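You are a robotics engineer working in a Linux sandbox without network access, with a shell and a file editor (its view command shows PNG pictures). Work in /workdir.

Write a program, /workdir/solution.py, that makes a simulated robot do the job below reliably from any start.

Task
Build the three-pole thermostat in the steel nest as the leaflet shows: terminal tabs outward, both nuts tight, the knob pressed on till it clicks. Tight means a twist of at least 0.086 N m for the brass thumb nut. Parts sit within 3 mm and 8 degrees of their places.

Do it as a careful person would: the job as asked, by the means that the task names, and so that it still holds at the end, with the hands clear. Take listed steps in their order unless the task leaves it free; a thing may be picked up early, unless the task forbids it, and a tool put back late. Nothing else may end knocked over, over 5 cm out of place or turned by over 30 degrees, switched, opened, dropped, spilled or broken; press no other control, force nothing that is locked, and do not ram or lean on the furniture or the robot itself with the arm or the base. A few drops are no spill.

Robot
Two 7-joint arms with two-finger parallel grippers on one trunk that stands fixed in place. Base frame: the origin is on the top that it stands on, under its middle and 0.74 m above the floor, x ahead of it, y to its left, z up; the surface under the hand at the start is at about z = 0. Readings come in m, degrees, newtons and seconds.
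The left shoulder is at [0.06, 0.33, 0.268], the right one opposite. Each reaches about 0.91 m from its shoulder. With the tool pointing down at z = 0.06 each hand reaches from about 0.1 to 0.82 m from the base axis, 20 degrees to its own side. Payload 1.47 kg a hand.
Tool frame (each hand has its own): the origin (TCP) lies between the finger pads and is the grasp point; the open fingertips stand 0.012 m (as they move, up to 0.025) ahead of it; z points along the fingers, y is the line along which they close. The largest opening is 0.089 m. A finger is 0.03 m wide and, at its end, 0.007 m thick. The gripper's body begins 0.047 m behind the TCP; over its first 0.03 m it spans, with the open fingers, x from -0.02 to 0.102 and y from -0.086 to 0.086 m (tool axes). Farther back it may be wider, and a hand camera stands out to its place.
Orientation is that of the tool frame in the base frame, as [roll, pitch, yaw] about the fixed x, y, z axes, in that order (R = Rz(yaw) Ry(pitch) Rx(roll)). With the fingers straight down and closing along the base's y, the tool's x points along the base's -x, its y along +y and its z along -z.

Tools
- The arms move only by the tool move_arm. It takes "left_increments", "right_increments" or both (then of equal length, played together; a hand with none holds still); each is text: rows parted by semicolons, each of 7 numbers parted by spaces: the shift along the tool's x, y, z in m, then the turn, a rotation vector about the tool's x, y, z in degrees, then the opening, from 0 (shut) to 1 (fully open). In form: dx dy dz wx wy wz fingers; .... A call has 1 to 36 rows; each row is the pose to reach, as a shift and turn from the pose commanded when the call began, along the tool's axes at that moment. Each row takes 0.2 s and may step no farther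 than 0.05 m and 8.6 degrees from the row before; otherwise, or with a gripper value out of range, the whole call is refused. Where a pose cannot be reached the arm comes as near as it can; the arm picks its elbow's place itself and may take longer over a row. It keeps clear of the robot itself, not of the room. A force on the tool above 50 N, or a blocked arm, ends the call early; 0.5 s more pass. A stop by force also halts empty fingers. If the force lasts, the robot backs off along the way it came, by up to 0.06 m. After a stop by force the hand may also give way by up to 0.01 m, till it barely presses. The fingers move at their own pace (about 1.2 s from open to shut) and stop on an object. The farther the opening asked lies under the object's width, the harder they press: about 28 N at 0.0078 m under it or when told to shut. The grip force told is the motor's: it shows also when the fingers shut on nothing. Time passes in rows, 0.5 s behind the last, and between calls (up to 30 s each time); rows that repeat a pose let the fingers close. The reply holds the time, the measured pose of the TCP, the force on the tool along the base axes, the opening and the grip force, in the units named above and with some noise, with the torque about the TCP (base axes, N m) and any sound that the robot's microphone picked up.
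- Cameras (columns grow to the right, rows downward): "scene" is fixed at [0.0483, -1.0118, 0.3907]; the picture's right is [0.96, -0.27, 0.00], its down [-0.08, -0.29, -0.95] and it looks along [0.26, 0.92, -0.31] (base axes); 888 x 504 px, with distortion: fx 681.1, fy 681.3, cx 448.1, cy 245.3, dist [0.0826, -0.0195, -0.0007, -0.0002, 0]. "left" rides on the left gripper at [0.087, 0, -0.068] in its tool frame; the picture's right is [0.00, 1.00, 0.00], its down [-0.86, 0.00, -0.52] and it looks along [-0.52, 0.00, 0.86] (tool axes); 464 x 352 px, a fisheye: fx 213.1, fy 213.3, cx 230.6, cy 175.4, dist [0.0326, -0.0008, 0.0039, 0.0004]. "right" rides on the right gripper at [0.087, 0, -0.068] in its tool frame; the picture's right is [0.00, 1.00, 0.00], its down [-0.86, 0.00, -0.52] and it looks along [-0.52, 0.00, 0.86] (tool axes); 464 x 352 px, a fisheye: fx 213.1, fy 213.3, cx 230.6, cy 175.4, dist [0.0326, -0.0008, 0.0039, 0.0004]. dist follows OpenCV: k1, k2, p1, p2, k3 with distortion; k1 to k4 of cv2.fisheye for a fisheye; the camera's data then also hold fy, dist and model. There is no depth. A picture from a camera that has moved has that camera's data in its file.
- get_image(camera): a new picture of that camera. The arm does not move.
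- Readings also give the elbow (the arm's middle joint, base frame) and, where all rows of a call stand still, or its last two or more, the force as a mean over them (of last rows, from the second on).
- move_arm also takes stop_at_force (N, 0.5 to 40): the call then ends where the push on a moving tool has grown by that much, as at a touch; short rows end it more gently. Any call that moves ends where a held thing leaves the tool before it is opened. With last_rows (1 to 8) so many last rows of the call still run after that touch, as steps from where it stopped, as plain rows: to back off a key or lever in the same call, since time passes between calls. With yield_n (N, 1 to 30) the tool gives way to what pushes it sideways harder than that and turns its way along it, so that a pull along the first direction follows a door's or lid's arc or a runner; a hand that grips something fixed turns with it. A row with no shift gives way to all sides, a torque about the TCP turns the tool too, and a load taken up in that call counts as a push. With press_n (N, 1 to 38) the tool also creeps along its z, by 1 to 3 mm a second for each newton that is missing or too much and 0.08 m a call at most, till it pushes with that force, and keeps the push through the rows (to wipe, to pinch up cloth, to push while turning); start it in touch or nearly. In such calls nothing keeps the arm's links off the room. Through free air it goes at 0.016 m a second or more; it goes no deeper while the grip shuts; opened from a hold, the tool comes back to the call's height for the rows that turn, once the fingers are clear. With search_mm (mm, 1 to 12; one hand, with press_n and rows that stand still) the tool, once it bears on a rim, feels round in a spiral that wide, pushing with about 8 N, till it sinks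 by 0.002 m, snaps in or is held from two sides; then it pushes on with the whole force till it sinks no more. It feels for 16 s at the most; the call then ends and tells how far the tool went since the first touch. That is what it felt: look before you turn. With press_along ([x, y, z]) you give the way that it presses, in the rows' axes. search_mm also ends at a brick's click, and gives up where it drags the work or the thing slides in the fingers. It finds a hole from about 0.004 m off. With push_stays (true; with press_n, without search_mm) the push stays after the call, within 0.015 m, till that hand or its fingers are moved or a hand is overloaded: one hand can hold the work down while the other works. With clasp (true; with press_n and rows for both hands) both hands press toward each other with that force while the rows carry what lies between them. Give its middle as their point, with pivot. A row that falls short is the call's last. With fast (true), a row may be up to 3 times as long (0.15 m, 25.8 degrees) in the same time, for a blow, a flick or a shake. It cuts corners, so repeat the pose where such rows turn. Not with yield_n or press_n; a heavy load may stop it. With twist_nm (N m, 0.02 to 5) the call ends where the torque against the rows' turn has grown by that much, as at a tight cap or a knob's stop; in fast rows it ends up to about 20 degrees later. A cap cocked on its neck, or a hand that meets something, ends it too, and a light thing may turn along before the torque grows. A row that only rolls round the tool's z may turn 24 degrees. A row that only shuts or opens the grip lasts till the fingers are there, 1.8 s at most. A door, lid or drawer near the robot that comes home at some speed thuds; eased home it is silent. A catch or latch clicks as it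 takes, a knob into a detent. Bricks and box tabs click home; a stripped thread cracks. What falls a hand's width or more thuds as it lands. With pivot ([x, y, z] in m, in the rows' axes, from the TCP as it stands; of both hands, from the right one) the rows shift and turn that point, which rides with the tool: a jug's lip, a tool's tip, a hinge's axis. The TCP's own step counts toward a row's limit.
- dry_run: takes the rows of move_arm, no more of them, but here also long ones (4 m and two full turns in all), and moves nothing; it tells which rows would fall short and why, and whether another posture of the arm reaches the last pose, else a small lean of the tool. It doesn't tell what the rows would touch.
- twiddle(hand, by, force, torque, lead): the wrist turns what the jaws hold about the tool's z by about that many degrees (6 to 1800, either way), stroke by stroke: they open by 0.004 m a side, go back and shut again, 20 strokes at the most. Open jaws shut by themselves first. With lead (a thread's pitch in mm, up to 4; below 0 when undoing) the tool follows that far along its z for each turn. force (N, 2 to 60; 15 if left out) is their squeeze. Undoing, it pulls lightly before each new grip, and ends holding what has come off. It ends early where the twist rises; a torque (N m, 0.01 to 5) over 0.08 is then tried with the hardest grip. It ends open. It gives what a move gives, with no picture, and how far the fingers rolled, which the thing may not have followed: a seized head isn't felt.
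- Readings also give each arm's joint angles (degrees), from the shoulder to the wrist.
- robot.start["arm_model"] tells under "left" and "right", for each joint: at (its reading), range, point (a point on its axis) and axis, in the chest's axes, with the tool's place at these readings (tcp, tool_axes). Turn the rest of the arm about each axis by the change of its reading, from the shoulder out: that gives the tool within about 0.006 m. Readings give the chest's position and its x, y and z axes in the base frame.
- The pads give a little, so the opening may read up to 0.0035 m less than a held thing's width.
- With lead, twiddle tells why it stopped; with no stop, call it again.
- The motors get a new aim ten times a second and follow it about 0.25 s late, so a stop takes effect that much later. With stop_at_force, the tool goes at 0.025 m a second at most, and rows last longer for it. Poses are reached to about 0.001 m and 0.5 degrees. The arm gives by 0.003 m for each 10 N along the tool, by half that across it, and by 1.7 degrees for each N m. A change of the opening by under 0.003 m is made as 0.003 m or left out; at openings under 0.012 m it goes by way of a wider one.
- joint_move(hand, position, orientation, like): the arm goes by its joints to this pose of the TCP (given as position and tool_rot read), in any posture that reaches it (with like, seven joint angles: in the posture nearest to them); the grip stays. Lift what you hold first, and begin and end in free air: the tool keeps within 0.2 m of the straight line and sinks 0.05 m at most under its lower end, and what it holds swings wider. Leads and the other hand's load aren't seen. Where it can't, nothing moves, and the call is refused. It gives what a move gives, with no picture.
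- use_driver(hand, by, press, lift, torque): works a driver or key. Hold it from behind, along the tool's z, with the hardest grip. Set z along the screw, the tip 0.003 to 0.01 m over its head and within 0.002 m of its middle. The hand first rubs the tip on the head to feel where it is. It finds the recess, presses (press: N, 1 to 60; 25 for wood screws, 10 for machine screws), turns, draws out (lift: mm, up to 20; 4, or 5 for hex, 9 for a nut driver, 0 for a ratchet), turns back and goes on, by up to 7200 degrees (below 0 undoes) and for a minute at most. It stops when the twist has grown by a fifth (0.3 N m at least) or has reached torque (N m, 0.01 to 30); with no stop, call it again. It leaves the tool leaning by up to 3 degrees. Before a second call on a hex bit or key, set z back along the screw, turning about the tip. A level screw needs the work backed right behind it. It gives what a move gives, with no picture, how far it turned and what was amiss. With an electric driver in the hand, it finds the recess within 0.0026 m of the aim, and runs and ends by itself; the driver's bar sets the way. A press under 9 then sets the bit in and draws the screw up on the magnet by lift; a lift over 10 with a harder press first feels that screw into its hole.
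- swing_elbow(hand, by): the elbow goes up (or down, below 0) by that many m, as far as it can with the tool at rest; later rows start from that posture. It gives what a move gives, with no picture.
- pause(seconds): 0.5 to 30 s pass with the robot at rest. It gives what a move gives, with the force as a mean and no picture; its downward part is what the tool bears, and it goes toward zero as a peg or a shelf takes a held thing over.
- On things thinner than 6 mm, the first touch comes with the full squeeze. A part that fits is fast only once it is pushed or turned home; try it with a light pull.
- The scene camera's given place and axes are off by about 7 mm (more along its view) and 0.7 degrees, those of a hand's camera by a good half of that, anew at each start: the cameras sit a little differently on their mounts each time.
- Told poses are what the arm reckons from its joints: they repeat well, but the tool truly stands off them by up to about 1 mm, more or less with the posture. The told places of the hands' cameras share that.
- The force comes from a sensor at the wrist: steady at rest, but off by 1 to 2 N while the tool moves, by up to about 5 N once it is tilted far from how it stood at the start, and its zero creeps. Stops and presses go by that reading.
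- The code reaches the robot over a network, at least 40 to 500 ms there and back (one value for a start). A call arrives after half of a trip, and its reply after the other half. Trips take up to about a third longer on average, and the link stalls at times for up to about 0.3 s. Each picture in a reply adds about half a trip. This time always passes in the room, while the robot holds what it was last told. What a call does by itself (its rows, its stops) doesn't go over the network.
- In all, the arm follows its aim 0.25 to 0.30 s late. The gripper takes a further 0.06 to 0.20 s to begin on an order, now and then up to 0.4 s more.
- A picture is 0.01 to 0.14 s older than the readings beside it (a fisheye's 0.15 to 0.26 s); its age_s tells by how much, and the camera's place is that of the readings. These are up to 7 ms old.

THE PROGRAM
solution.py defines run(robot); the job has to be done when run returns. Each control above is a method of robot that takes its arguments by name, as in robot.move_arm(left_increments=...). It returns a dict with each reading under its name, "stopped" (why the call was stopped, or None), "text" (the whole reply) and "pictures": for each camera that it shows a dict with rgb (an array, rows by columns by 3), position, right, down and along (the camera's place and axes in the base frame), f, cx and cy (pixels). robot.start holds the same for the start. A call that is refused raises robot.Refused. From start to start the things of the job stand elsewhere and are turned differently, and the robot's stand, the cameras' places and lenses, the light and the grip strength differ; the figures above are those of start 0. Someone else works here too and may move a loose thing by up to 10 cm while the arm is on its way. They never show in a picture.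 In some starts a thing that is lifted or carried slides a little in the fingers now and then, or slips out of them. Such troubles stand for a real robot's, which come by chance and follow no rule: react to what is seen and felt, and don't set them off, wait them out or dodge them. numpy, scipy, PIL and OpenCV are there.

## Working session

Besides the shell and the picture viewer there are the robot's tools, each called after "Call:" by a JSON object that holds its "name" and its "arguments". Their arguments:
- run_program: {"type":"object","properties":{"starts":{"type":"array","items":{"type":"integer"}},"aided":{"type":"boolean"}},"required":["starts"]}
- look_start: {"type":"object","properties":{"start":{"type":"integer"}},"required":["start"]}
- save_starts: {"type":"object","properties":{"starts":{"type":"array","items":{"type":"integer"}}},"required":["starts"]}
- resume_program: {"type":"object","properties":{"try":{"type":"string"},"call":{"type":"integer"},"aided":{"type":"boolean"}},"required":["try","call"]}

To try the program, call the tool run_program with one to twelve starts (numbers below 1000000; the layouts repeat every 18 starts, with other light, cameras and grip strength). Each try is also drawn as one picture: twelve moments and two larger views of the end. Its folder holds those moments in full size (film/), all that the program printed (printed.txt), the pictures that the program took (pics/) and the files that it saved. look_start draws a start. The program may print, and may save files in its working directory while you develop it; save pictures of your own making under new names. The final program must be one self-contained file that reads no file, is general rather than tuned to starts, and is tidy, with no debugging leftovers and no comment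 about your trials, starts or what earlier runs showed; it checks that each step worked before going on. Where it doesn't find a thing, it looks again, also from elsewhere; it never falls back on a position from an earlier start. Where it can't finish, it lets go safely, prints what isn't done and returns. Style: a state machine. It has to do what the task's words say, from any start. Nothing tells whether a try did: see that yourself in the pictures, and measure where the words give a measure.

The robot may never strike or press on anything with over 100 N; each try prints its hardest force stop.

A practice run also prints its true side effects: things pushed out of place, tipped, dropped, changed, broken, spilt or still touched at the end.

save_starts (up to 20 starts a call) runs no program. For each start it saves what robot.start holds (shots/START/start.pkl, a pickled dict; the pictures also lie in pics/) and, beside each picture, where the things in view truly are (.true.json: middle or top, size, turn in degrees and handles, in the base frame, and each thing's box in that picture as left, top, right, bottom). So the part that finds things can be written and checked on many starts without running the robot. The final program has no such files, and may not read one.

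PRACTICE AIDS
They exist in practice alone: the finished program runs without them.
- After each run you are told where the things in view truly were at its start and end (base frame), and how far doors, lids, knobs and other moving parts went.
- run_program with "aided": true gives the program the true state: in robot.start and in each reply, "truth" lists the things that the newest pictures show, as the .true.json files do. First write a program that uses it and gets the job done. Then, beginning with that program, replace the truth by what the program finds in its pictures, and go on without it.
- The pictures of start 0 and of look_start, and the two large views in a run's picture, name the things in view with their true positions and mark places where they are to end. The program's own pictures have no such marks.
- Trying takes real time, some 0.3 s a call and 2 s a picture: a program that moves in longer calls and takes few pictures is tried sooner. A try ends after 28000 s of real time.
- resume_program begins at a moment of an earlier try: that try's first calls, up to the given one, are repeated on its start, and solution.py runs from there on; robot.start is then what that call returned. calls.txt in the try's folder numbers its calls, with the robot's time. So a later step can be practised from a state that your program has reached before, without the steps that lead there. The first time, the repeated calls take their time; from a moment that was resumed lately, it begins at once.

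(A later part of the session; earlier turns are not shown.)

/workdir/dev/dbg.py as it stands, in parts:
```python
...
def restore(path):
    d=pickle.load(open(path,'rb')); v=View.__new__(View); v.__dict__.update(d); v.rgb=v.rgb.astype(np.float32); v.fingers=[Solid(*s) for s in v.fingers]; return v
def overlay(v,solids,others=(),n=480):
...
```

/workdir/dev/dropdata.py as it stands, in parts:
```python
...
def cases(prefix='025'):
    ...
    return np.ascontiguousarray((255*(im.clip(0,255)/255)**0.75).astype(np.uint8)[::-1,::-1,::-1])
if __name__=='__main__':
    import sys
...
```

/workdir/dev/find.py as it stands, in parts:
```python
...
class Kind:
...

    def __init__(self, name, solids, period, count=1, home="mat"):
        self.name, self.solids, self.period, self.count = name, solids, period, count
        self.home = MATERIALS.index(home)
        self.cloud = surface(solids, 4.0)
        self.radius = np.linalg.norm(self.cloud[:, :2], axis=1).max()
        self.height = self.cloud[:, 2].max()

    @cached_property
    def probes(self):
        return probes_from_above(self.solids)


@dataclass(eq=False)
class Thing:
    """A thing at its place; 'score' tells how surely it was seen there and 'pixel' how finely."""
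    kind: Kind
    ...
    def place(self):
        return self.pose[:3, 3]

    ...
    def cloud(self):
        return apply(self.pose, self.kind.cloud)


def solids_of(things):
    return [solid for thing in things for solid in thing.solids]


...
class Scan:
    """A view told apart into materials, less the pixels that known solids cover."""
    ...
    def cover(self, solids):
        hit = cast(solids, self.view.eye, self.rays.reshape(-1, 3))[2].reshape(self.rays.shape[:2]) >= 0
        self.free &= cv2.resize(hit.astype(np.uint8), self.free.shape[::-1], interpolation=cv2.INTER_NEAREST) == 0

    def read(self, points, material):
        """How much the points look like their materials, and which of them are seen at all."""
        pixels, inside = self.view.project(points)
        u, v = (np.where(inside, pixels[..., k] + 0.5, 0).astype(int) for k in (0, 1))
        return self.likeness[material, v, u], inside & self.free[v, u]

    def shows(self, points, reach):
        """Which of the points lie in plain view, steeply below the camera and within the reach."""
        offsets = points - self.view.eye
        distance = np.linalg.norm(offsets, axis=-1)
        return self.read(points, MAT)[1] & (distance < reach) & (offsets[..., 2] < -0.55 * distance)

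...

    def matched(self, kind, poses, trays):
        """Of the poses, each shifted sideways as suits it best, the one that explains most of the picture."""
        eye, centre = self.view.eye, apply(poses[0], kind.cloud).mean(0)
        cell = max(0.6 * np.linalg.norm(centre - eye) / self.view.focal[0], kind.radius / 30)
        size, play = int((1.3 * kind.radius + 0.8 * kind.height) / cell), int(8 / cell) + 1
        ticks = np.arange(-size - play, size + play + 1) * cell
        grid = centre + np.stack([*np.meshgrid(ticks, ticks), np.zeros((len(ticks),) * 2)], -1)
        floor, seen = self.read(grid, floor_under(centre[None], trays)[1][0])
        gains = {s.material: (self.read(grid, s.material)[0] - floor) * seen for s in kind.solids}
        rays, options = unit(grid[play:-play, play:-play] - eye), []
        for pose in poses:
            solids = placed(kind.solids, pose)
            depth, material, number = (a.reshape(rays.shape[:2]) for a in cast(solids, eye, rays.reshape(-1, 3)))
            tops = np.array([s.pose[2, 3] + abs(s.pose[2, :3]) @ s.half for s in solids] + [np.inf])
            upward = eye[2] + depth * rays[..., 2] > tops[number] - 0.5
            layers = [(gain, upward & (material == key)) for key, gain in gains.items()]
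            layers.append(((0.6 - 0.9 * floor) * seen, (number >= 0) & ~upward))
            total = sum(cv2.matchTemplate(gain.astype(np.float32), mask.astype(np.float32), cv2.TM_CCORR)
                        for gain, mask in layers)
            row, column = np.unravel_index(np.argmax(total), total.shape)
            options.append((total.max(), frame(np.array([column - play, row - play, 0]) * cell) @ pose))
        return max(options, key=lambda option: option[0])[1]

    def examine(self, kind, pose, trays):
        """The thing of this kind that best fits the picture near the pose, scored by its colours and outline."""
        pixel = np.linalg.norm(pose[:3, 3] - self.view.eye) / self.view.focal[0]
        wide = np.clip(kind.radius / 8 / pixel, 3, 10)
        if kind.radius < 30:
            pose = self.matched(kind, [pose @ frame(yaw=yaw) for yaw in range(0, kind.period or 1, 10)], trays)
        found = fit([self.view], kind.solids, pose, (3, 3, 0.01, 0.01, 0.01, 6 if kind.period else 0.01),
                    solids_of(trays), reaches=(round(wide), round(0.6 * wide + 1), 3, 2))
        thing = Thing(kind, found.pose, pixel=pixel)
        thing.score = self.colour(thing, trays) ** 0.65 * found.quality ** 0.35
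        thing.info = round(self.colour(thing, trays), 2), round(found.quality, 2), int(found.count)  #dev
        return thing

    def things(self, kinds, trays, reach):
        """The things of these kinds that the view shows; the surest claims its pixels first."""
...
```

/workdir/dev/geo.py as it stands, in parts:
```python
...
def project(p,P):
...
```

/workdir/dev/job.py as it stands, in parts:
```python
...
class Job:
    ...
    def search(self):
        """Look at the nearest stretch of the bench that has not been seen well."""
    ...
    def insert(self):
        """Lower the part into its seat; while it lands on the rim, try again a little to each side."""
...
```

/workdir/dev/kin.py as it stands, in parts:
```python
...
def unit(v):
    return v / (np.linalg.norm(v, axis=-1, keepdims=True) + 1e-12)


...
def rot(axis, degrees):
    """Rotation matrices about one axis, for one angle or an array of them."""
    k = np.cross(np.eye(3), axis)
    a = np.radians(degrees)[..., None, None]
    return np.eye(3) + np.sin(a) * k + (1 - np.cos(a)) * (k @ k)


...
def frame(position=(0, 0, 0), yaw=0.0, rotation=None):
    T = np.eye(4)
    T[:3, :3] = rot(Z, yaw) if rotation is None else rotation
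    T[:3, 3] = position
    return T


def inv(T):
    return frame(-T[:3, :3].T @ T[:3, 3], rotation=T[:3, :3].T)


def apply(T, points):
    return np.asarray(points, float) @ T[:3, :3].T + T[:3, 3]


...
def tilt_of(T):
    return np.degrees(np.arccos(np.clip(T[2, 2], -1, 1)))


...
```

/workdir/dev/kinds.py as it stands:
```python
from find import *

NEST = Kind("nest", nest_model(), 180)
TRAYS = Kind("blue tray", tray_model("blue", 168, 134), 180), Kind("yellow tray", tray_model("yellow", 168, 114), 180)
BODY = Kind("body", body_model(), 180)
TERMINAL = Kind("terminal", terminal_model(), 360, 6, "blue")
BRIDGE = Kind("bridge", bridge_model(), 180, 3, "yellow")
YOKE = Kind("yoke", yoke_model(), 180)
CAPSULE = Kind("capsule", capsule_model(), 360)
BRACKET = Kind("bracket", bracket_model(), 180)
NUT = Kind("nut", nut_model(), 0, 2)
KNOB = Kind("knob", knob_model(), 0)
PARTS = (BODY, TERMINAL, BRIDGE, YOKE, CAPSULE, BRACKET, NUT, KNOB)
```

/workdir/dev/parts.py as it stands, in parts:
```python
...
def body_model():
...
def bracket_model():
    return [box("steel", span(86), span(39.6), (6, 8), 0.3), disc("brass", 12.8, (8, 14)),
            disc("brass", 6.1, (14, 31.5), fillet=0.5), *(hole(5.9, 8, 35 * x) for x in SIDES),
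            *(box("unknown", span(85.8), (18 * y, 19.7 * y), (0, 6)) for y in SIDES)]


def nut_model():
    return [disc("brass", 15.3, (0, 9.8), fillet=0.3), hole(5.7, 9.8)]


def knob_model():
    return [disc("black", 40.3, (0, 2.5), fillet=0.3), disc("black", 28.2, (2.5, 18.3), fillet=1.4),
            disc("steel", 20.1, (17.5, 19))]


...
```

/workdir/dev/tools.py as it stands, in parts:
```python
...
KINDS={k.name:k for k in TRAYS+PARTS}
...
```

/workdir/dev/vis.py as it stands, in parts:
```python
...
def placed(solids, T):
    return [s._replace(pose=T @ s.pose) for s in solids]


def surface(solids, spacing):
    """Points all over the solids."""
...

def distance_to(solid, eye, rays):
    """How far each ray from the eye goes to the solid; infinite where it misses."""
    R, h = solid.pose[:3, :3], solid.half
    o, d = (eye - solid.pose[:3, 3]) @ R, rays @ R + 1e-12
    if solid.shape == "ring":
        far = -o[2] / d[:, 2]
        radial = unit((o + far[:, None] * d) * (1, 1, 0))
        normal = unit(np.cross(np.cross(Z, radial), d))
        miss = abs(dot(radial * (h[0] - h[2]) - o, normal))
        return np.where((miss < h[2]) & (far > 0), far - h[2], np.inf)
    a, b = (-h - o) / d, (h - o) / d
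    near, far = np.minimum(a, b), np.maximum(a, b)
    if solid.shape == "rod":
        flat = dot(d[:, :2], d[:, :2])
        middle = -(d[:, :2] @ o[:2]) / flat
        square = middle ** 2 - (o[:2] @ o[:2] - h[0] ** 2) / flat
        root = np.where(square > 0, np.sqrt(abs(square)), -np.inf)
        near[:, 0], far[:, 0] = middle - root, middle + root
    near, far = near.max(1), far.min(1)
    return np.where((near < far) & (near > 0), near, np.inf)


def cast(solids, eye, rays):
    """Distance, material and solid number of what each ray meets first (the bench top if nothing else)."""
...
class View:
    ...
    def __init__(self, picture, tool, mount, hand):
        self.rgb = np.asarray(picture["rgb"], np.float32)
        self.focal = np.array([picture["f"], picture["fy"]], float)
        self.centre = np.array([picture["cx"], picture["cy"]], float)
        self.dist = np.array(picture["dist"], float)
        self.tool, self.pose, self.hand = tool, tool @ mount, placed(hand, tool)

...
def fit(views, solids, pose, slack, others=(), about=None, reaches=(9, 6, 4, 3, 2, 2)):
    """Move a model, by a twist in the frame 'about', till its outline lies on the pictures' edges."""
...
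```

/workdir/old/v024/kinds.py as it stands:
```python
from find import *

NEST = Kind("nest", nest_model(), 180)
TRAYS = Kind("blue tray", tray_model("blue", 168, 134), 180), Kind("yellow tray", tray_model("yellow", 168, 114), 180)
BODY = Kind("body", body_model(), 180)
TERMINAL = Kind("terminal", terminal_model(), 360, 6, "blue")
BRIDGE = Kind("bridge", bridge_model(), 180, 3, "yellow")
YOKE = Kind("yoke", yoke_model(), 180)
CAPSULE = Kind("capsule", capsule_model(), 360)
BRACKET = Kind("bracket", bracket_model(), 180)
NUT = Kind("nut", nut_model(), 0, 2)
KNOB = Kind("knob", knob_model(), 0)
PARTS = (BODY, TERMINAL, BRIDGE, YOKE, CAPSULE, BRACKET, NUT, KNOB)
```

View /tmp/o.png

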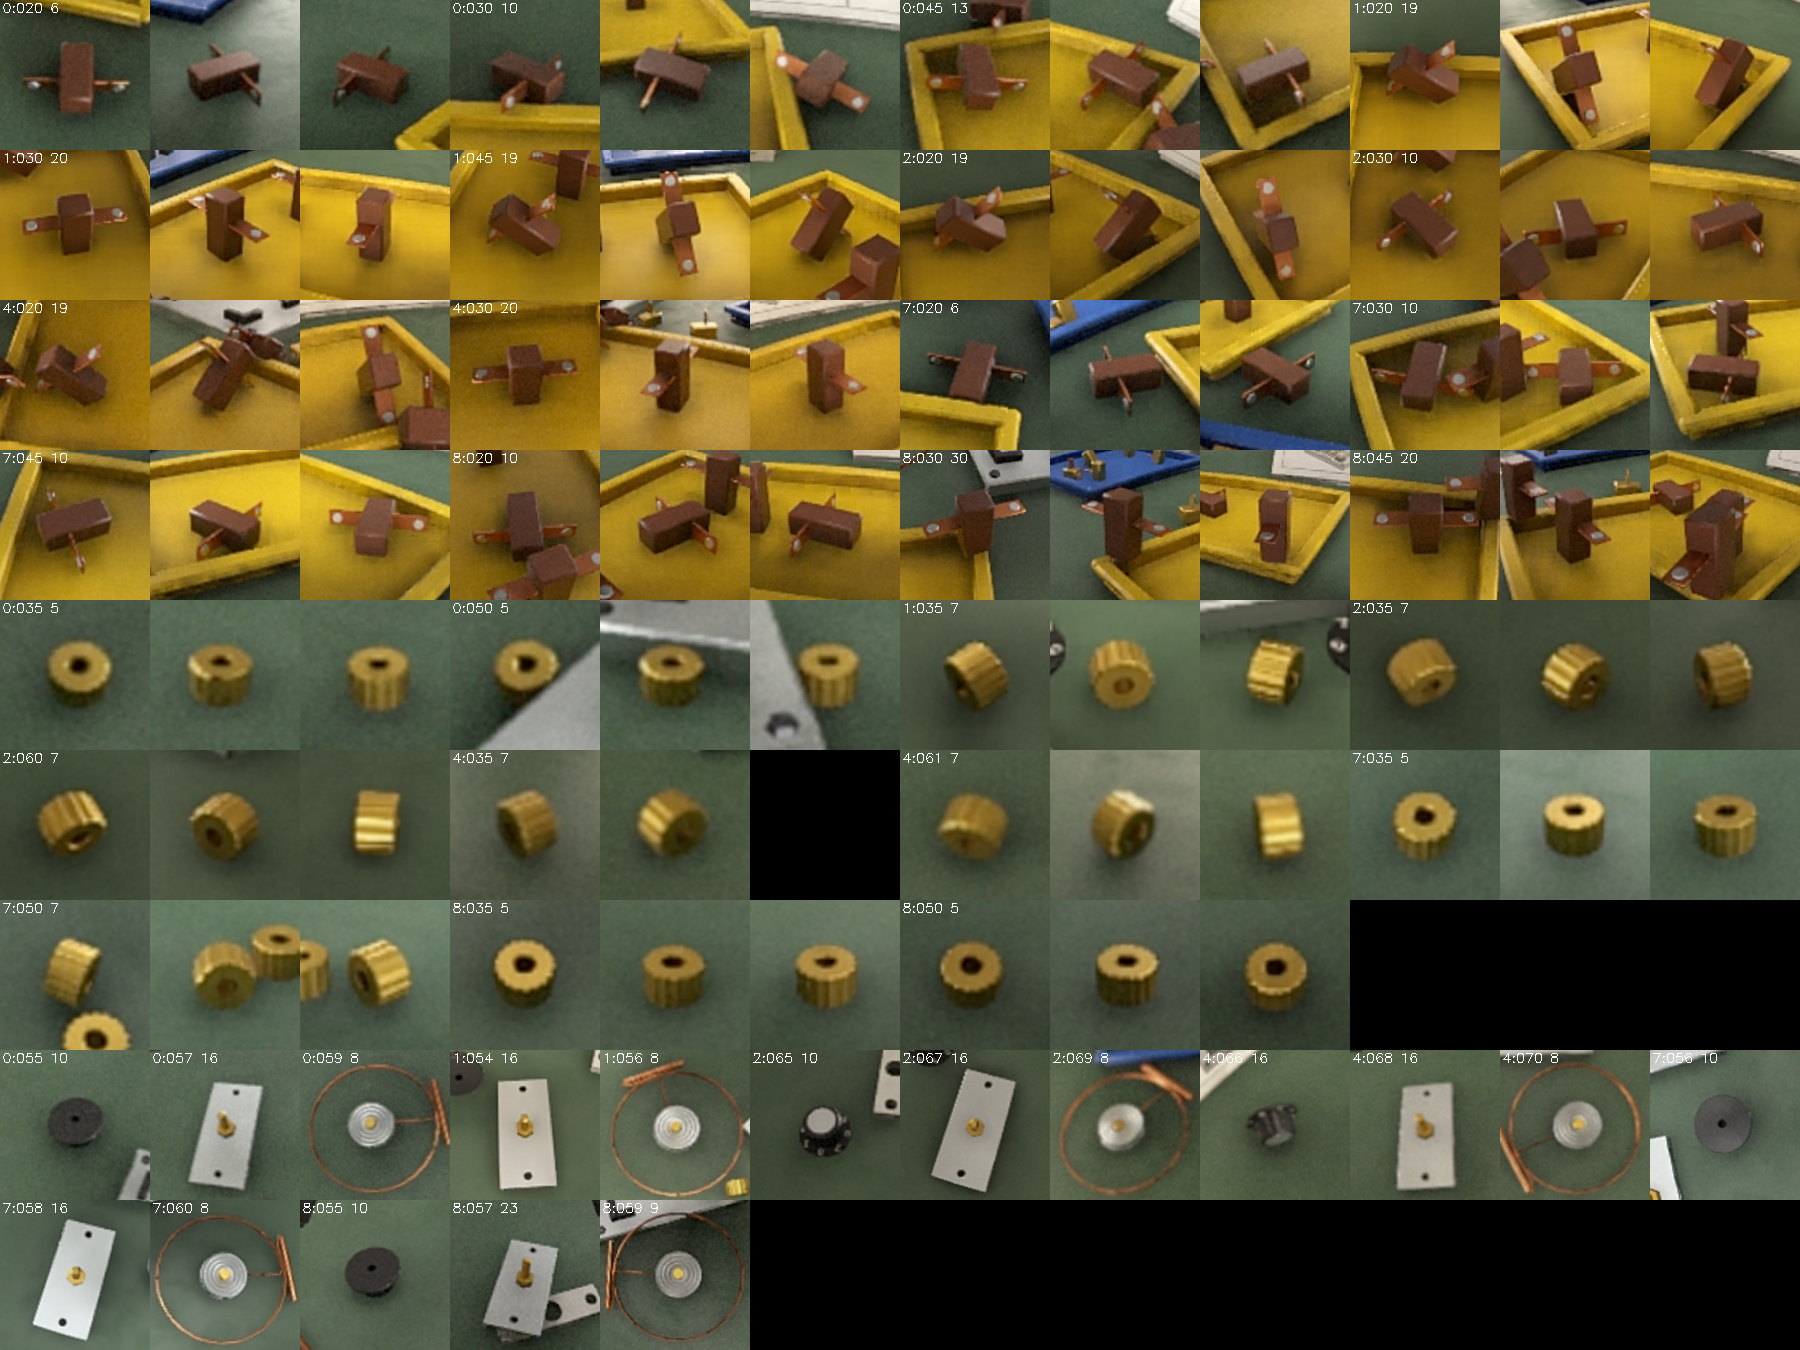

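```bash
cd /workdir/dev; grep -h "shown" /workdir/runs/024_start*/log.txt | python -c "
import sys,re,collections,numpy as np
d=collections.defaultdict(list)
for l in sys.stdin:
    m=re.search(r'shown (\w+)\(.*\|(\S+)\)',l)
    if m: d[m.group(1)].append(float(m.group(2)))
for k,v in d.items(): print(k,len(v),np.sort(v)[:8],np.median(v))
"
cp find.py /tmp/find_old.py
python - <<'EOF'
s=open('find.py').read()
a=s.index('    def matched(self, kind, poses, trays):'); b=s.index('    def examine(self')
s=s[:a]+'''    def overlaps(self, kind, poses, centre, cell, play, trays):
        """How much of the picture each pose explains, for each shift of up to 'play' cells along y and x."""
        eye, size = self.view.eye, int(1.5 * kind.reach / cell) + play
        ticks = np.arange(-size, size + 1) * cell
        grid = centre + np.stack([*np.meshgrid(ticks, ticks), np.zeros((len(ticks),) * 2)], -1)
        rays = unit(grid - eye)
        floor, seen = self.read(grid, cast(solids_of(trays), eye, rays.reshape(-1, 3))[1].reshape(rays.shape[:2]))
        gains = {s.material: (self.read(grid, s.material)[0] - floor) * seen for s in kind.solids}
        rays, result = rays[play:size * 2 + 1 - play, play:size * 2 + 1 - play], []
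        for pose in poses:
            solids = placed(kind.solids, pose)
            depth, material, number = (a.reshape(rays.shape[:2]) for a in cast(solids, eye, rays.reshape(-1, 3)))
            upward = np.zeros(number.shape, bool)
            for i, solid in enumerate(solids):
                upward[number == i] = normals_of(solid, eye + (depth[..., None] * rays)[number == i])[:, 2] > 0.5
            layers = [(gain, upward & (material == key)) for key, gain in gains.items()]
            layers.append(((0.6 - 0.9 * floor) * seen, (number >= 0) & ~upward))
            result.append(sum(cv2.matchTemplate(gain.astype(np.float32), mask.astype(np.float32), cv2.TM_CCORR)
                              for gain, mask in layers))
        return np.array(result) * cell ** 2

'''+s[b:]
s=s.replace("pose = self.matched(kind, [pose @ frame(yaw=yaw) for yaw in range(0, kind.period or 1, 10)], trays)",
            "pose = matched([self], kind, [pose @ frame(yaw=yaw) for yaw in range(0, kind.period or 1, 10)], 8, trays)[0]")
s=s.replace('''    def __init__(self, name, solids, period, count=1, home="mat"):
        self.name, self.solids, self.period, self.count = name, solids, period, count
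''','''    def __init__(self, name, solids, period, count=1, home="mat", rests=()):
        self.name, self.solids, self.period, self.count = name, solids, period, count
        self.rests = [rot(X, tilt) @ rot(Z, turn) for tilt, turn in ((0, 0), *rests, (180, 0))]
''')
s=s.replace('''        self.height = self.cloud[:, 2].max()

''','''        self.height = self.cloud[:, 2].max()
        self.middle = Z * self.height / 2
        self.reach = np.linalg.norm(self.cloud - self.middle, axis=1).max()

    def resting(self, place, rotation):
        """The pose with this rotation in which it touches the floor, with its middle over the place."""
        offset = rotation @ self.middle * (1, 1, 0) + Z * np.min(self.cloud @ rotation[2])
        return frame(place - offset, rotation=rotation)

''')
s+='''

def matched(scans, kind, poses, reach, trays, rises=(0,)):
    """The poses, each shifted as suits it best; the one that explains most of the pictures comes first."""
    centre, view = apply(poses[0], kind.middle), scans[0].view
    cell = max(0.6 * np.linalg.norm(centre - view.eye) / view.focal[0], kind.radius / 30)
    play, totals = int(reach / cell) + 1, 0
    for scan in scans:
        overlaps, ray = scan.overlaps(kind, poses, centre, cell, play, trays), centre - scan.view.eye
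        steps = np.round(np.outer(rises, ray[1::-1]) / ray[2] / cell).astype(int)
        totals = totals + np.stack([np.roll(overlaps, step, axis=(1, 2)) for step in steps], 1)
    options = []
    for pose, total in zip(poses, totals):
        level, row, column = np.unravel_index(np.argmax(total), total.shape)
        options.append((total.max(), frame(((column - play) * cell, (row - play) * cell, rises[level])) @ pose))
    return [pose for _, pose in sorted(options, key=lambda option: -option[0])]
'''
open('find.py','w').write(s)
s=open('vis.py').read()
s=s.replace('''def distance_to(solid''','''def normals_of(solid, points):
    """The outward normals at points of the solid's surface."""
    q = apply(inv(solid.pose), points) / solid.half
    if solid.shape == "box":
        local = np.sign(q) * (abs(q) > 0.9999)
    else:
        local = np.where(abs(q[:, 2:]) > 0.9999, q * Z, q * (1, 1, 0))
    return unit(local) @ solid.pose[:3, :3].T


def distance_to(solid''')
open('vis.py','w').write(s)
s=open('kinds.py').read()
s=s.replace('body_model(), 180)','body_model(), 180, rests=((90, 0), (90, 90)))')
s=s.replace('360, 6, "blue")','360, 6, "blue", ((35, 0), (90, 90), (90, 180), (90, 270), (138, 0)))')
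s=s.replace('180, 3, "yellow")','180, 3, "yellow", ((49, 0), (90, 90), (147, 0)))')
s=s.replace('bracket_model(), 180)','bracket_model(), 180, rests=((90, 0), (126, 0)))')
s=s.replace('nut_model(), 0, 2)','nut_model(), 0, 2, rests=((90, 0),))').replace('knob_model(), 0)','knob_model(), 0, rests=((107, 0),))')
open('kinds.py','w').write(s)
EOF
cat > tstray.py <<'EOF'
from dropdata import *
from multiprocessing import Pool
import sys
def lying(scans, kind, spot, trays, others):
    views=[s.view for s in scans]
    poses=[kind.resting(spot*(1,1,0),rot(Z,yaw)@rest) for rest in kind.rests for yaw in range(0,360 if abs(rest[2,2])<0.99 else kind.period or 1,15)]
    seeds=matched(scans,kind,poses,18,trays,(0,4,8,14))[:12]
    out=[]
    for seed in seeds:
        centre=apply(seed,kind.middle)
        f=fit(views,kind.solids,seed,(2,2,2,8,8,8),others,frame(centre),(5,4,3,3,2,2))
        centre=apply(f.pose,kind.middle); cell=kind.reach/30
        area=sum(s.overlaps(kind,[f.pose],centre,cell,0,trays).item() for s in scans)
        out.append((area,f.quality,f.count,f.pose,tilt_of(seed)))
    return out
def work(c):
    kind=KINDS[c['name']]; views=[restore(f) for f in c['near'] or [c['fell']]]; v=views[-1]
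    trays=[t for t in v.loose if t.kind in TRAYS]
    near=[t for t in v.loose if t.kind not in TRAYS and t.score>0.85 and np.linalg.norm(t.place-c['p'])>16]
    known=solids_of(v.assembly+near)
    scans=[Scan(w,known) for w in views]
    rng=np.random.default_rng(1); t0=time.time()
    out=lying(scans,kind,c['p']+rng.uniform(-6,6,3),trays,known+solids_of(trays))
    top=max(o[0] for o in out)
    out.sort(key=lambda o:-(o[0]/top+o[1]))
    b=out[0]; mid=(kind.cloud.max(0)+kind.cloud.min(0))/2
    rival=next((o for o in out if o[3][:3,2]@b[3][:3,2]<0.9 and not (kind is NUT and abs(o[3][:3,2]@b[3][:3,2])>0.9)),None)
    txt='%s %s true %d got %.0f (seed %.0f) off %s area %.0f/%.0f q %.2f n %d | rival %s  %.0fs'%(c['tag'],c['name'][:4],c['truth']['tilt'],tilt_of(b[3]),b[4],(apply(b[3],mid)-c['p']).round(1),b[0],top,b[1],b[2],rival and '%.0f %.0f %.2f'%(tilt_of(rival[3]),rival[0],rival[1]),time.time()-t0)
    ims=[overlay(w,placed(kind.solids,b[3]),known+solids_of(trays),150) for w in views]
    while len(ims)<3: ims.append(np.zeros_like(ims[0]))
    cv2.putText(ims[0],c['tag'],(2,12),0,0.45,(255,255,255),1)
    return txt,ims
if __name__=='__main__':
    cv2.setNumThreads(1)
    cs=[c for c in cases() if c['name'] in sys.argv[1].split(',')]
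    with Pool(4) as p: R=p.map(work,cs)
    for t,_ in R: print(t)
    cv2.imwrite('/tmp/o.png',grid([i for _,ims in R for i in ims],12))
EOF
nproc; time OMP_NUM_THREADS=1 python tstray.py terminal
```

```text
body 16 [0.83 0.86 0.89 0.89 0.9  0.93 0.93 0.94] 0.94
term 75 [0.81 0.85 0.87 0.89 0.89 0.9  0.91 0.91] 0.94
brid 36 [0.69 0.8  0.81 0.82 0.83 0.83 0.85 0.85] 0.88
yoke 14 [0.94 0.95 0.95 0.97 0.97 0.98 0.98 0.99] 0.985
caps 13 [0.82 0.83 0.84 0.84 0.85 0.86 0.86 0.87] 0.86
brac 15 [0.8  0.84 0.88 0.9  0.92 0.93 0.94 0.94] 0.94
nut 30 [0.87 0.89 0.91 0.92 0.92 0.92 0.92 0.93] 0.955
knob 13 [0.73 0.84 0.84 0.86 0.86 0.88 0.89 0.89] 0.89
2
0:010 term true 90 got 90 (seed 90) off [-0.8 -0.3 -0.4] area 665/665 q 0.84 n 111 | rival 93 661 0.80  6s
0:015 term true 90 got 88 (seed 90) off [-1.  -0.8 -0.5] area 885/885 q 0.79 n 130 | rival 97 861 0.68  6s
0:025 term true 35 got 37 (seed 35) off [-0.6 -0.7 -0.9] area 742/742 q 0.82 n 126 | rival 140 704 0.73  7s
0:040 term true 0 got 4 (seed 0) off [-1.1 -0.3 -0.6] area 696/698 q 0.85 n 121 | rival 173 676 0.78  6s
1:010 term true 90 got 90 (seed 90) off [ 0.2  0.5 -0.4] area 660/662 q 0.93 n 146 | rival 92 647 0.75  6s
1:015 term true 0 got 3 (seed 0) off [-0.4  0.7  0.1] area 600/601 q 0.92 n 165 | rival 175 583 0.86  7s
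1:025 term true 0 got 2 (seed 0) off [-1.1  0.8 -0.4] area 615/615 q 0.82 n 146 | rival 173 579 0.77  7s
1:040 term true 90 got 91 (seed 90) off [-0.7  0.1 -0.4] area 710/710 q 0.91 n 148 | rival 92 695 0.72  7s
2:010 term true 90 got 90 (seed 90) off [ 0.6 -0.1 -0.5] area 756/757 q 0.88 n 135 | rival 92 751 0.74  6s
2:015 term true 0 got 174 (seed 180) off [ 0.7  0.1 -1.8] area 681/696 q 0.84 n 123 | rival 4 696 0.82  6s
2:025 term true 90 got 91 (seed 90) off [ 1.   0.7 -0.9] area 737/738 q 0.82 n 131 | rival 89 729 0.74  6s
2:040 term true 45 got 46 (seed 35) off [ 5.6 -2.1 -3.4] area 739/765 q 0.77 n 113 | rival 135 713 0.73  6s
4:010 term true 90 got 89 (seed 90) off [-0.9 -0.4 -0.5] area 842/844 q 0.77 n 117 | rival 97 839 0.74  6s
4:015 term true 90 got 88 (seed 90) off [-0.1 -0.3 -0.8] area 771/789 q 0.82 n 124 | rival 92 784 0.72  6s
4:025 term true 34 got 35 (seed 35) off [ 7.6 -4.6 -6.2] area 567/578 q 0.80 n 103 | rival 145 558 0.79  6s
4:040 term true 35 got 36 (seed 35) off [-0.5 -0.3 -0.9] area 769/769 q 0.80 n 141 | rival 140 729 0.79  6s
7:010 term true 22 got 22 (seed 0) off [ 0.5  0.3 -0.1] area 685/685 q 0.69 n 112 | rival 154 654 0.73  6s
7:015 term true 90 got 36 (seed 35) off [-1.9 15.3  2.2] area 764/765 q 0.71 n 124 | rival 143 749 0.72  6s
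7:025 term true 90 got 91 (seed 90) off [ 0.6  0.  -0.6] area 742/743 q 0.87 n 145 | rival 88 725 0.71  6s
7:040 term true 90 got 89 (seed 90) off [-0.2  0.3 -0.3] area 829/837 q 0.82 n 113 | rival 93 837 0.72  6s
8:010 term true 90 got 87 (seed 90) off [ 0.3 -0.4 -0.7] area 604/604 q 0.89 n 141 | rival 97 602 0.76  6s
8:015 term true 35 got 37 (seed 35) off [-0.3 -0.3 -0.3] area 738/741 q 0.81 n 148 | rival 139 708 0.82  5s
8:025 term true 90 got 90 (seed 90) off [ 0.  -0.4 -0.1] area 772/772 q 0.85 n 117 | rival 93 765 0.79  6s
8:040 term true 0 got 176 (seed 180) off [ 0.2 -0.5 -1.5] area 698/716 q 0.86 n 132 | rival 2 714 0.78  5s
real	0m40.610s
user	1m18.466s
sys	0m1.268s
```

View /tmp/o.png

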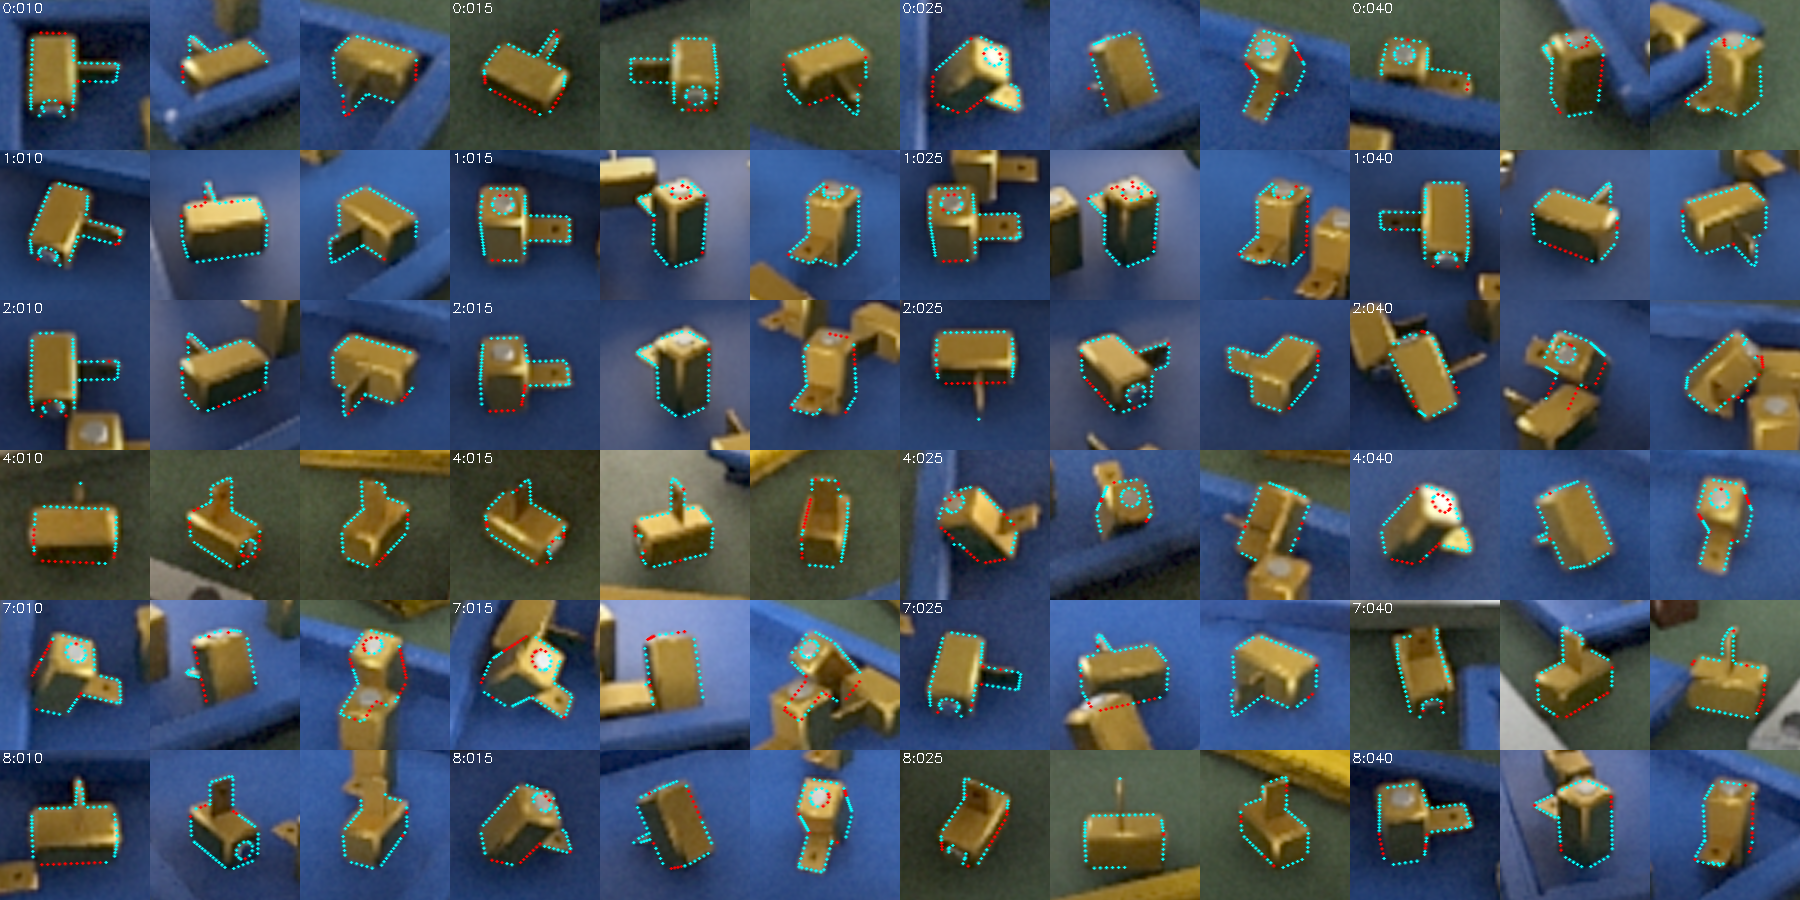

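```bash
cd /workdir/dev; python - <<'EOF'
s=open('tstray.py').read()
a=s.index('def lying'); b=s.index('def work')
s=s[:a]+'''def lying(scans, kind, spot, trays, others):
    views=[s.view for s in scans]
    poses=[kind.resting(spot*(1,1,0),rot(Z,yaw)@rest) for rest in kind.rests for yaw in range(0,360 if abs(rest[2,2])<0.99 else kind.period or 1,15)]
    out=[]
    def refine(seeds):
        for seed in seeds:
            f=fit(views,kind.solids,seed,(2,2,2,8,8,8),others,frame(apply(seed,kind.middle)),(5,4,3,3,2,2))
            area=sum(s.overlaps(kind,[f.pose],apply(f.pose,kind.middle),kind.reach/30,0,trays).item() for s in scans)
            out.append([area,f.quality,f.count,f.pose,tilt_of(seed),0])
        top=max(o[0] for o in out); most=max(o[2] for o in out)
        for o in out: o[5]=o[0]/top+0.5*o[1]+0.5*o[2]/most-0.06*(tilt_of(o[3])>120)
        out.sort(key=lambda o:-o[5])
    refine(matched(scans,kind,poses,18,trays,(0,4,8,14))[:6])
    refine([out[0][3]@frame(kind.middle,rotation=rot(X,flip)@rot(Z,turn))@frame(-kind.middle) for flip in (0,180) for turn in range(0,kind.period or 1,90)])
    return out
'''+s[b:]
s=s.replace("    out.sort(key=lambda o:-(o[0]/top+o[1]))\n    b=","    b=")
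s=s.replace("rival and '%.0f %.0f %.2f'%(tilt_of(rival[3]),rival[0],rival[1])","rival and '%.0f %.0f %.2f %d margin %.2f'%(tilt_of(rival[3]),rival[0],rival[1],rival[2],b[5]-rival[5])")
s=s.replace("Pool(4)","Pool(2)")
open('tstray.py','w').write(s)
EOF
time OMP_NUM_THREADS=1 python tstray.py terminal | cut -c1-130;  OMP_NUM_THREADS=1 python tstray.py bridge,nut,knob | cut -c1-130
```

```text
0:010 term true 90 got 90 (seed 90) off [-0.8 -0.3 -0.4] area 665/665 q 0.84 n 112 | rival 93 661 0.80 105 margin 0.06  3s
0:015 term true 90 got 88 (seed 90) off [-1.  -0.8 -0.5] area 885/885 q 0.79 n 130 | rival 94 867 0.67 105 margin 0.18  3s
0:025 term true 35 got 37 (seed 35) off [-0.6 -0.7 -0.9] area 742/742 q 0.82 n 126 | rival 140 707 0.72 96 margin 0.27  3s
0:040 term true 0 got 4 (seed 0) off [-1.1 -0.3 -0.6] area 696/696 q 0.85 n 121 | rival 172 676 0.78 92 margin 0.24  3s
1:010 term true 90 got 90 (seed 90) off [ 0.2  0.5 -0.4] area 660/662 q 0.93 n 146 | rival 92 647 0.75 116 margin 0.21  3s
1:015 term true 0 got 3 (seed 0) off [-0.4  0.7  0.1] area 601/601 q 0.90 n 162 | rival 175 583 0.86 131 margin 0.21  3s
1:025 term true 0 got 2 (seed 0) off [-1.1  0.8 -0.4] area 615/615 q 0.82 n 146 | rival 173 579 0.77 118 margin 0.24  3s
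1:040 term true 90 got 91 (seed 91) off [-0.7  0.1 -0.4] area 711/711 q 0.91 n 148 | rival 91 696 0.72 113 margin 0.23  3s
2:010 term true 90 got 90 (seed 90) off [ 0.6 -0.1 -0.5] area 756/756 q 0.88 n 135 | rival 92 751 0.75 116 margin 0.14  3s
2:015 term true 0 got 4 (seed 0) off [ 0.7  0.2 -0.6] area 696/696 q 0.82 n 142 | rival 174 681 0.84 123 margin 0.14  3s
2:025 term true 90 got 91 (seed 90) off [ 1.   0.7 -0.9] area 737/738 q 0.82 n 131 | rival 88 733 0.72 122 margin 0.09  3s
2:040 term true 45 got 45 (seed 46) off [ 0.9  0.5 -0.5] area 757/757 q 0.72 n 123 | rival 137 725 0.71 109 margin 0.16  3s
4:010 term true 90 got 88 (seed 88) off [-0.9 -0.4 -0.6] area 842/844 q 0.78 n 118 | rival 97 839 0.73 114 margin 0.04  3s
4:015 term true 90 got 88 (seed 88) off [-0.1 -0.3 -0.8] area 771/787 q 0.84 n 128 | rival 93 786 0.72 117 margin 0.08  3s
4:025 term true 34 got 32 (seed 35) off [ 0.2 -0.7 -1. ] area 747/747 q 0.85 n 134 | rival 154 666 0.82 110 margin 0.27  3s
4:040 term true 35 got 36 (seed 35) off [-0.5 -0.3 -0.9] area 769/769 q 0.80 n 141 | rival 140 728 0.80 121 margin 0.19  3s
7:010 term true 22 got 22 (seed 0) off [ 0.5  0.2 -0. ] area 683/685 q 0.69 n 113 | rival 153 654 0.72 99 margin 0.15  3s
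7:015 term true 90 got 36 (seed 35) off [-1.9 15.3  2.2] area 764/764 q 0.71 n 124 | rival 143 749 0.72 107 margin 0.14  3s
7:025 term true 90 got 91 (seed 90) off [ 0.6  0.  -0.6] area 742/743 q 0.87 n 145 | rival 88 725 0.71 116 margin 0.20  3s
7:040 term true 90 got 89 (seed 90) off [-0.2  0.3 -0.3] area 829/837 q 0.82 n 113 | rival 93 837 0.72 95 margin 0.12  3s
8:010 term true 90 got 87 (seed 90) off [ 0.3 -0.4 -0.7] area 604/604 q 0.89 n 141 | rival 97 602 0.76 112 margin 0.17  3s
8:015 term true 35 got 37 (seed 35) off [-0.3 -0.3 -0.3] area 738/738 q 0.81 n 148 | rival 139 708 0.82 126 margin 0.17  3s
8:025 term true 90 got 90 (seed 90) off [ 0.  -0.4 -0.1] area 773/773 q 0.85 n 117 | rival 93 765 0.79 115 margin 0.05  3s
8:040 term true 0 got 2 (seed 0) off [ 0.1 -0.8 -0.3] area 714/716 q 0.78 n 143 | rival 176 698 0.86 132 margin 0.08  3s
0:020 brid true 90 got 90 (seed 90) off [-0.9 -0.4 -1.1] area 1925/1925 q 0.84 n 269 | rival 90 1585 0.61 162 margin 0.49  2s
0:030 brid true 80 got 79 (seed 90) off [-1.3  0.5 -0.4] area 1993/1993 q 0.79 n 267 | rival 101 1668 0.48 151 margin 0.53  2s
0:035 nut true 0 got 2 (seed 2) off [-1.   0.5 -1.1] area 763/796 q 0.74 n 123 | rival 77 731 0.64 96 margin 0.20  1s
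0:045 brid true 85 got 85 (seed 90) off [-1.  -0.1 -1.1] area 1788/1791 q 0.70 n 240 | rival 96 1523 0.50 162 margin 0.41  2s
0:050 nut true 0 got 2 (seed 0) off [-0.6 -0.  -0.7] area 655/675 q 0.72 n 91 | rival 95 600 0.71 76 margin 0.17  1s
0:055 knob true 180 got 175 (seed 175) off [-1.9  0.4 -1.2] area 1203/1203 q 0.78 n 46 | rival 81 806 0.63 46 margin 0.34  0s
1:020 brid true 49 got 49 (seed 49) off [-0.   0.2 -0.5] area 1837/1837 q 0.79 n 265 | rival 130 1525 0.57 158 margin 0.54  2s
1:030 brid true 0 got 1 (seed 0) off [ 0.2  0.1 -0.5] area 1644/1644 q 0.84 n 307 | rival 179 1080 0.54 181 margin 0.76  2s
1:035 nut true 90 got 92 (seed 92) off [0.8 0.5 0. ] area 725/725 q 0.92 n 136 | rival 165 723 0.69 93 margin 0.34  1s
1:045 brid true 49 got 50 (seed 50) off [-0.5  0.7 -0.4] area 1876/1905 q 0.87 n 319 | rival 131 1562 0.64 189 margin 0.55  2s
2:020 brid true 49 got 49 (seed 49) off [ 1.6 -0.2 -0.9] area 1727/1727 q 0.69 n 239 | rival 131 1483 0.55 155 margin 0.45  2s
2:030 brid true 90 got 90 (seed 90) off [ 1.1 -0.5 -0.9] area 1575/1575 q 0.80 n 228 | rival 113 1413 0.61 114 margin 0.45  2s
2:035 nut true 90 got 92 (seed 90) off [ 0.9 -0.3 -0.2] area 754/809 q 0.95 n 139 | rival 162 809 0.80 105 margin 0.19  1s
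2:060 nut true 90 got 91 (seed 93) off [ 0.5 -0.6 -0.3] area 707/707 q 0.83 n 121 | rival 10 586 0.50 87 margin 0.48  1s
2:065 knob true 0 got 4 (seed 0) off [ 1.8  0.5 -1.1] area 937/937 q 0.86 n 73 | rival 114 577 0.77 49 margin 0.60  0s
4:020 brid true 49 got 49 (seed 49) off [-0.8 -0.8 -0.8] area 1249/1250 q 0.76 n 204 | rival 130 1108 0.68 109 margin 0.45  2s
4:030 brid true 0 got 0 (seed 0) off [ 0.1 -0.6 -1.1] area 1684/1684 q 0.86 n 310 | rival 54 1394 0.30 106 margin 0.78  2s
4:035 nut true 90 got 91 (seed 91) off [-0.   0.3 -0.1] area 514/547 q 0.85 n 80 | rival 169 547 0.77 72 margin 0.09  0s
4:061 nut true 90 got 91 (seed 90) off [-0.1 -0.3 -0.5] area 708/708 q 0.82 n 126 | rival 158 702 0.70 99 margin 0.23  1s
4:066 knob true 107 got 108 (seed 109) off [-1.3  1.2 -1.2] area 712/769 q 0.82 n 54 | rival 168 769 0.75 46 margin 0.09  0s
7:020 brid true 90 got 89 (seed 89) off [ 0.6  0.2 -0.4] area 2010/2010 q 0.84 n 289 | rival 90 1684 0.43 138 margin 0.63  2s
7:030 brid true 90 got 32 (seed 46) off [-15.9  21.6   3. ] area 1845/1886 q 0.31 n 94 | rival 144 1835 0.30 94 margin 0.07  2s
7:035 nut true 0 got 1 (seed 0) off [-0.2 -0.1 -0.6] area 785/808 q 0.95 n 174 | rival 103 713 0.78 119 margin 0.33  1s
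7:045 brid true 90 got 90 (seed 90) off [ 0.1 -0.4 -0.5] area 1746/1746 q 0.84 n 301 | rival 90 1357 0.55 201 margin 0.54  2s
7:050 nut true 90 got 88 (seed 90) off [-0.1 -0.7 -0.1] area 729/776 q 0.88 n 132 | rival 178 776 0.59 82 margin 0.33  1s
7:056 knob true 180 got 178 (seed 180) off [ 1.1 -0.6  1.1] area 1102/1102 q 0.88 n 61 | rival 136 980 0.79 60 margin 0.17  0s
8:020 brid true 90 got 90 (seed 90) off [ 0.4 -0.1 -0.3] area 1808/1810 q 0.79 n 278 | rival 91 1480 0.49 178 margin 0.51  2s
8:030 brid true 0 got 0 (seed 0) off [-0.2 -0.5 -0.7] area 2192/2192 q 0.87 n 350 | rival 179 1573 0.58 210 margin 0.69  2s
8:035 nut true 0 got 1 (seed 0) off [-0.2 -0.2 -0.7] area 791/814 q 0.93 n 170 | rival 102 718 0.79 121 margin 0.31  1s
8:045 brid true 0 got 0 (seed 0) off [-0.1 -0.6 -1. ] area 2038/2038 q 0.66 n 261 | rival 46 1987 0.26 98 margin 0.54  2s
8:050 nut true 0 got 2 (seed 0) off [-0.5 -0.6 -0.9] area 729/729 q 0.89 n 163 | rival 105 644 0.64 98 margin 0.44  1s
8:055 knob true 180 got 179 (seed 178) off [ 0.   0.4 -1.8] area 1243/1243 q 0.98 n 59 | rival 88 858 0.70 48 margin 0.49  0s
real	0m41.966s
user	1m20.736s
sys	0m0.698s
```

```bash
cd /workdir/dev; python - <<'EOF'
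s=open('find.py').read()
s=s.replace('''    def overlaps(self''','''    def patches(self, kind, reach):
        """Places that show about as much of the kind's main material as one such part would, however it lay."""
        eye, radius = self.view.eye, min(reach, 1.5 * self.view.eye[2])
        ticks = np.arange(-radius, radius, 1.5)
        grid = np.stack([*np.meshgrid(ticks + eye[0], ticks + eye[1]), np.full((len(ticks),) * 2, 8.0)], -1)
        shown = self.shows(grid, reach) & (self.read(grid, kind.solids[0].material)[0] > 0.6)
        labels, count = ndimage.label(ndimage.binary_opening(shown, np.ones((4, 4))))
        nominal = np.prod(np.sort(2 * kind.solids[0].half)[1:]) / 1.5 ** 2
        return [grid[labels == i].mean(0) * (1, 1, 0) for i in range(1, count + 1) if 0.25 < np.sum(labels == i) / nominal < 4]

    def overlaps(self''')
open('find.py','w').write(s)
EOF
cat > tpatch.py <<'EOF'
from dropdata import *
from multiprocessing import Pool
def one(c,f):
    kind=KINDS[c['name']]; v=restore(f)
    trays=[t for t in v.loose if t.kind in TRAYS]
    scan=Scan(v,v.furniture+solids_of(v.assembly)+v.other); reach=min(500,2*v.eye[2])
    scan.cover([s for t in trays for s in t.solids[1:]])
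    free=scan.free.copy()
    found=scan.things(PARTS,trays,reach)
    hit=[t for t in found if np.linalg.norm((apply(t.pose,t.kind.middle)-c['p'])[:2])<13]
    P=scan.patches(kind,reach)
    truth=[np.array(t['centre'])*1000 for t in v.truth if t['name'].split()[-1]==c['name']]
    near=[p for p in P if np.linalg.norm((p-c['p'])[:2])<15]; junk=[p for p in P if all(np.linalg.norm((p-q)[:2])>18 for q in truth)]
    return '%-12s p%-3s j%d'%(' '.join('%s%.2f'%(t.kind.name[0],t.score) for t in hit),near and '%.0f'%np.linalg.norm((near[0]-c['p'])[:2]) or '-',len(junk))
def work(c):
    return '%s %s %3d | '%(c['tag'],c['name'][:4],c['truth']['tilt'])+' | '.join(one(c,f) for f in [c['fell']]+c['near'][:1])
if __name__=='__main__':
    cv2.setNumThreads(1)
    cs=sorted([c for c in cases() if c['truth']['tilt']>5 or c['p'][2]>25],key=lambda c:c['name'])
    with Pool(2) as p: print('\n'.join(p.map(work,cs)))
EOF
time OMP_NUM_THREADS=1 python tpatch.py
```

```text
8:057 brac   9 | b0.77        p-   j0
0:020 brid  90 |              p-   j0 |              p3   j0
0:030 brid  80 |              p2   j0 |              p2   j0
0:045 brid  85 | b0.72        p-   j0 |              p2   j0
1:020 brid  49 | b0.70        p-   j0 |              p2   j0
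1:045 brid  49 | b0.69        p-   j0 |              p8   j0
2:020 brid  49 |              p11  j1 |              p4   j0
2:030 brid  90 | b0.63        p12  j1 | b0.64        p-   j0
4:020 brid  49 | b0.70        p9   j0 |              p10  j0
7:020 brid  90 |              p1   j0 |              p2   j0
7:030 brid  90 |              p1   j0 |              p1   j1
7:045 brid  90 |              p3   j0 |              p6   j0
8:020 brid  90 |              p1   j0 |              p9   j0
8:030 brid   0 |              p-   j0 |              p-   j1
8:059 caps   8 | c0.77        p-   j1
0:055 knob 180 |              p5   j0
4:066 knob 107 |              p9   j0
7:056 knob 180 |              p2   j0
8:055 knob 180 |              p6   j0
1:035 nut  90 | t0.73        p-   j3 | n0.74        p-   j0
2:035 nut  90 | n0.83        p-   j0 | n0.79        p-   j0
2:060 nut  90 | n0.93        p-   j1 | n0.78        p-   j0
4:035 nut  90 | n0.86        p-   j0 | n0.77        p-   j0
4:061 nut  90 | t0.68        p-   j0 | n0.79        p-   j0
7:050 nut  90 | n0.80        p-   j0 | n0.66        p-   j0
0:010 term  90 | t0.62        p-   j0 |              p4   j0
0:015 term  90 | t0.67        p-   j1 | n0.62        p-   j3
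0:025 term  35 |              p4   j1 | t0.63        p-   j0
1:010 term  90 | t0.79        p-   j0 |              p-   j0
1:040 term  90 | t0.85        p-   j0 | t0.78        p-   j0
2:010 term  90 | t0.73        p-   j1 | t0.68        p-   j0
2:025 term  90 | t0.77        p-   j0 | t0.64        p-   j0
2:040 term  45 | t0.73        p-   j3 | t0.70        p-   j0
4:010 term  90 | n0.77        p-   j2 | t0.65        p-   j0
4:015 term  90 | n0.71 t0.67  p-   j1 |              p6   j0
4:025 term  34 | t0.66        p-   j1 |              p10  j0
4:040 term  35 | t0.77        p-   j2 |              p7   j0
7:010 term  22 |              p4   j2 | t0.72        p-   j0
7:015 term  90 |              p5   j0 |              p8   j0
7:025 term  90 | t0.72        p-   j0 | t0.74        p-   j0
7:040 term  90 |              p0   j0 |              p-   j0
8:010 term  90 | t0.70        p-   j0 |              p-   j0
8:015 term  35 | t0.74        p-   j0 | n0.64        p-   j0
8:025 term  90 |              p1   j1 |              p-   j0
real	1m34.741s
user	2m53.810s
sys	0m0.863s
```

```bash
cd /workdir/dev; cat > /tmp/tp2.py <<'EOF'
import sys; sys.path.insert(0,'/workdir/dev')
from dropdata import *
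C={c['tag']:c for c in cases()}
ims=[]
for tag,k in [('0:020',0),('8:030',0),('8:030',1),('1:010',1),('7:040',1),('8:010',1),('8:025',1),('0:015',1),('2:040',0),('1:035',0),('4:040',0),('7:010',0)]:
    c=C[tag]; v=restore(([c['fell']]+c['near'])[k]); kind=KINDS[c['name']]
    trays=[t for t in v.loose if t.kind in TRAYS]
    scan=Scan(v,v.furniture+solids_of(v.assembly)+v.other); reach=min(500,2*v.eye[2])
    scan.cover([s for t in trays for s in t.solids[1:]]); scan.things(PARTS,trays,reach)
    im=(255*(v.rgb/255)**0.75).astype(np.uint8)[...,::-1].copy()
    m=(scan.likeness[kind.solids[0].material]>0.6)&scan.free
    e=m^ndimage.binary_erosion(m); im[e]=(255,0,255); im[~scan.free]//=2
    for p in scan.patches(kind,reach): cv2.circle(im,tuple(v.project(p[None]+8*Z)[0][0].astype(int).tolist()),12,(0,0,255),1)
    cv2.circle(im,tuple(v.project(c['p'][None])[0][0].astype(int).tolist()),25,(255,255,0),1)
    cv2.putText(im,tag,(2,12),0,0.45,(255,255,255),1); ims.append(im)
cv2.imwrite('/tmp/o.png',grid(ims,4))
EOF
python /tmp/tp2.py
```

```text
(no output)
```

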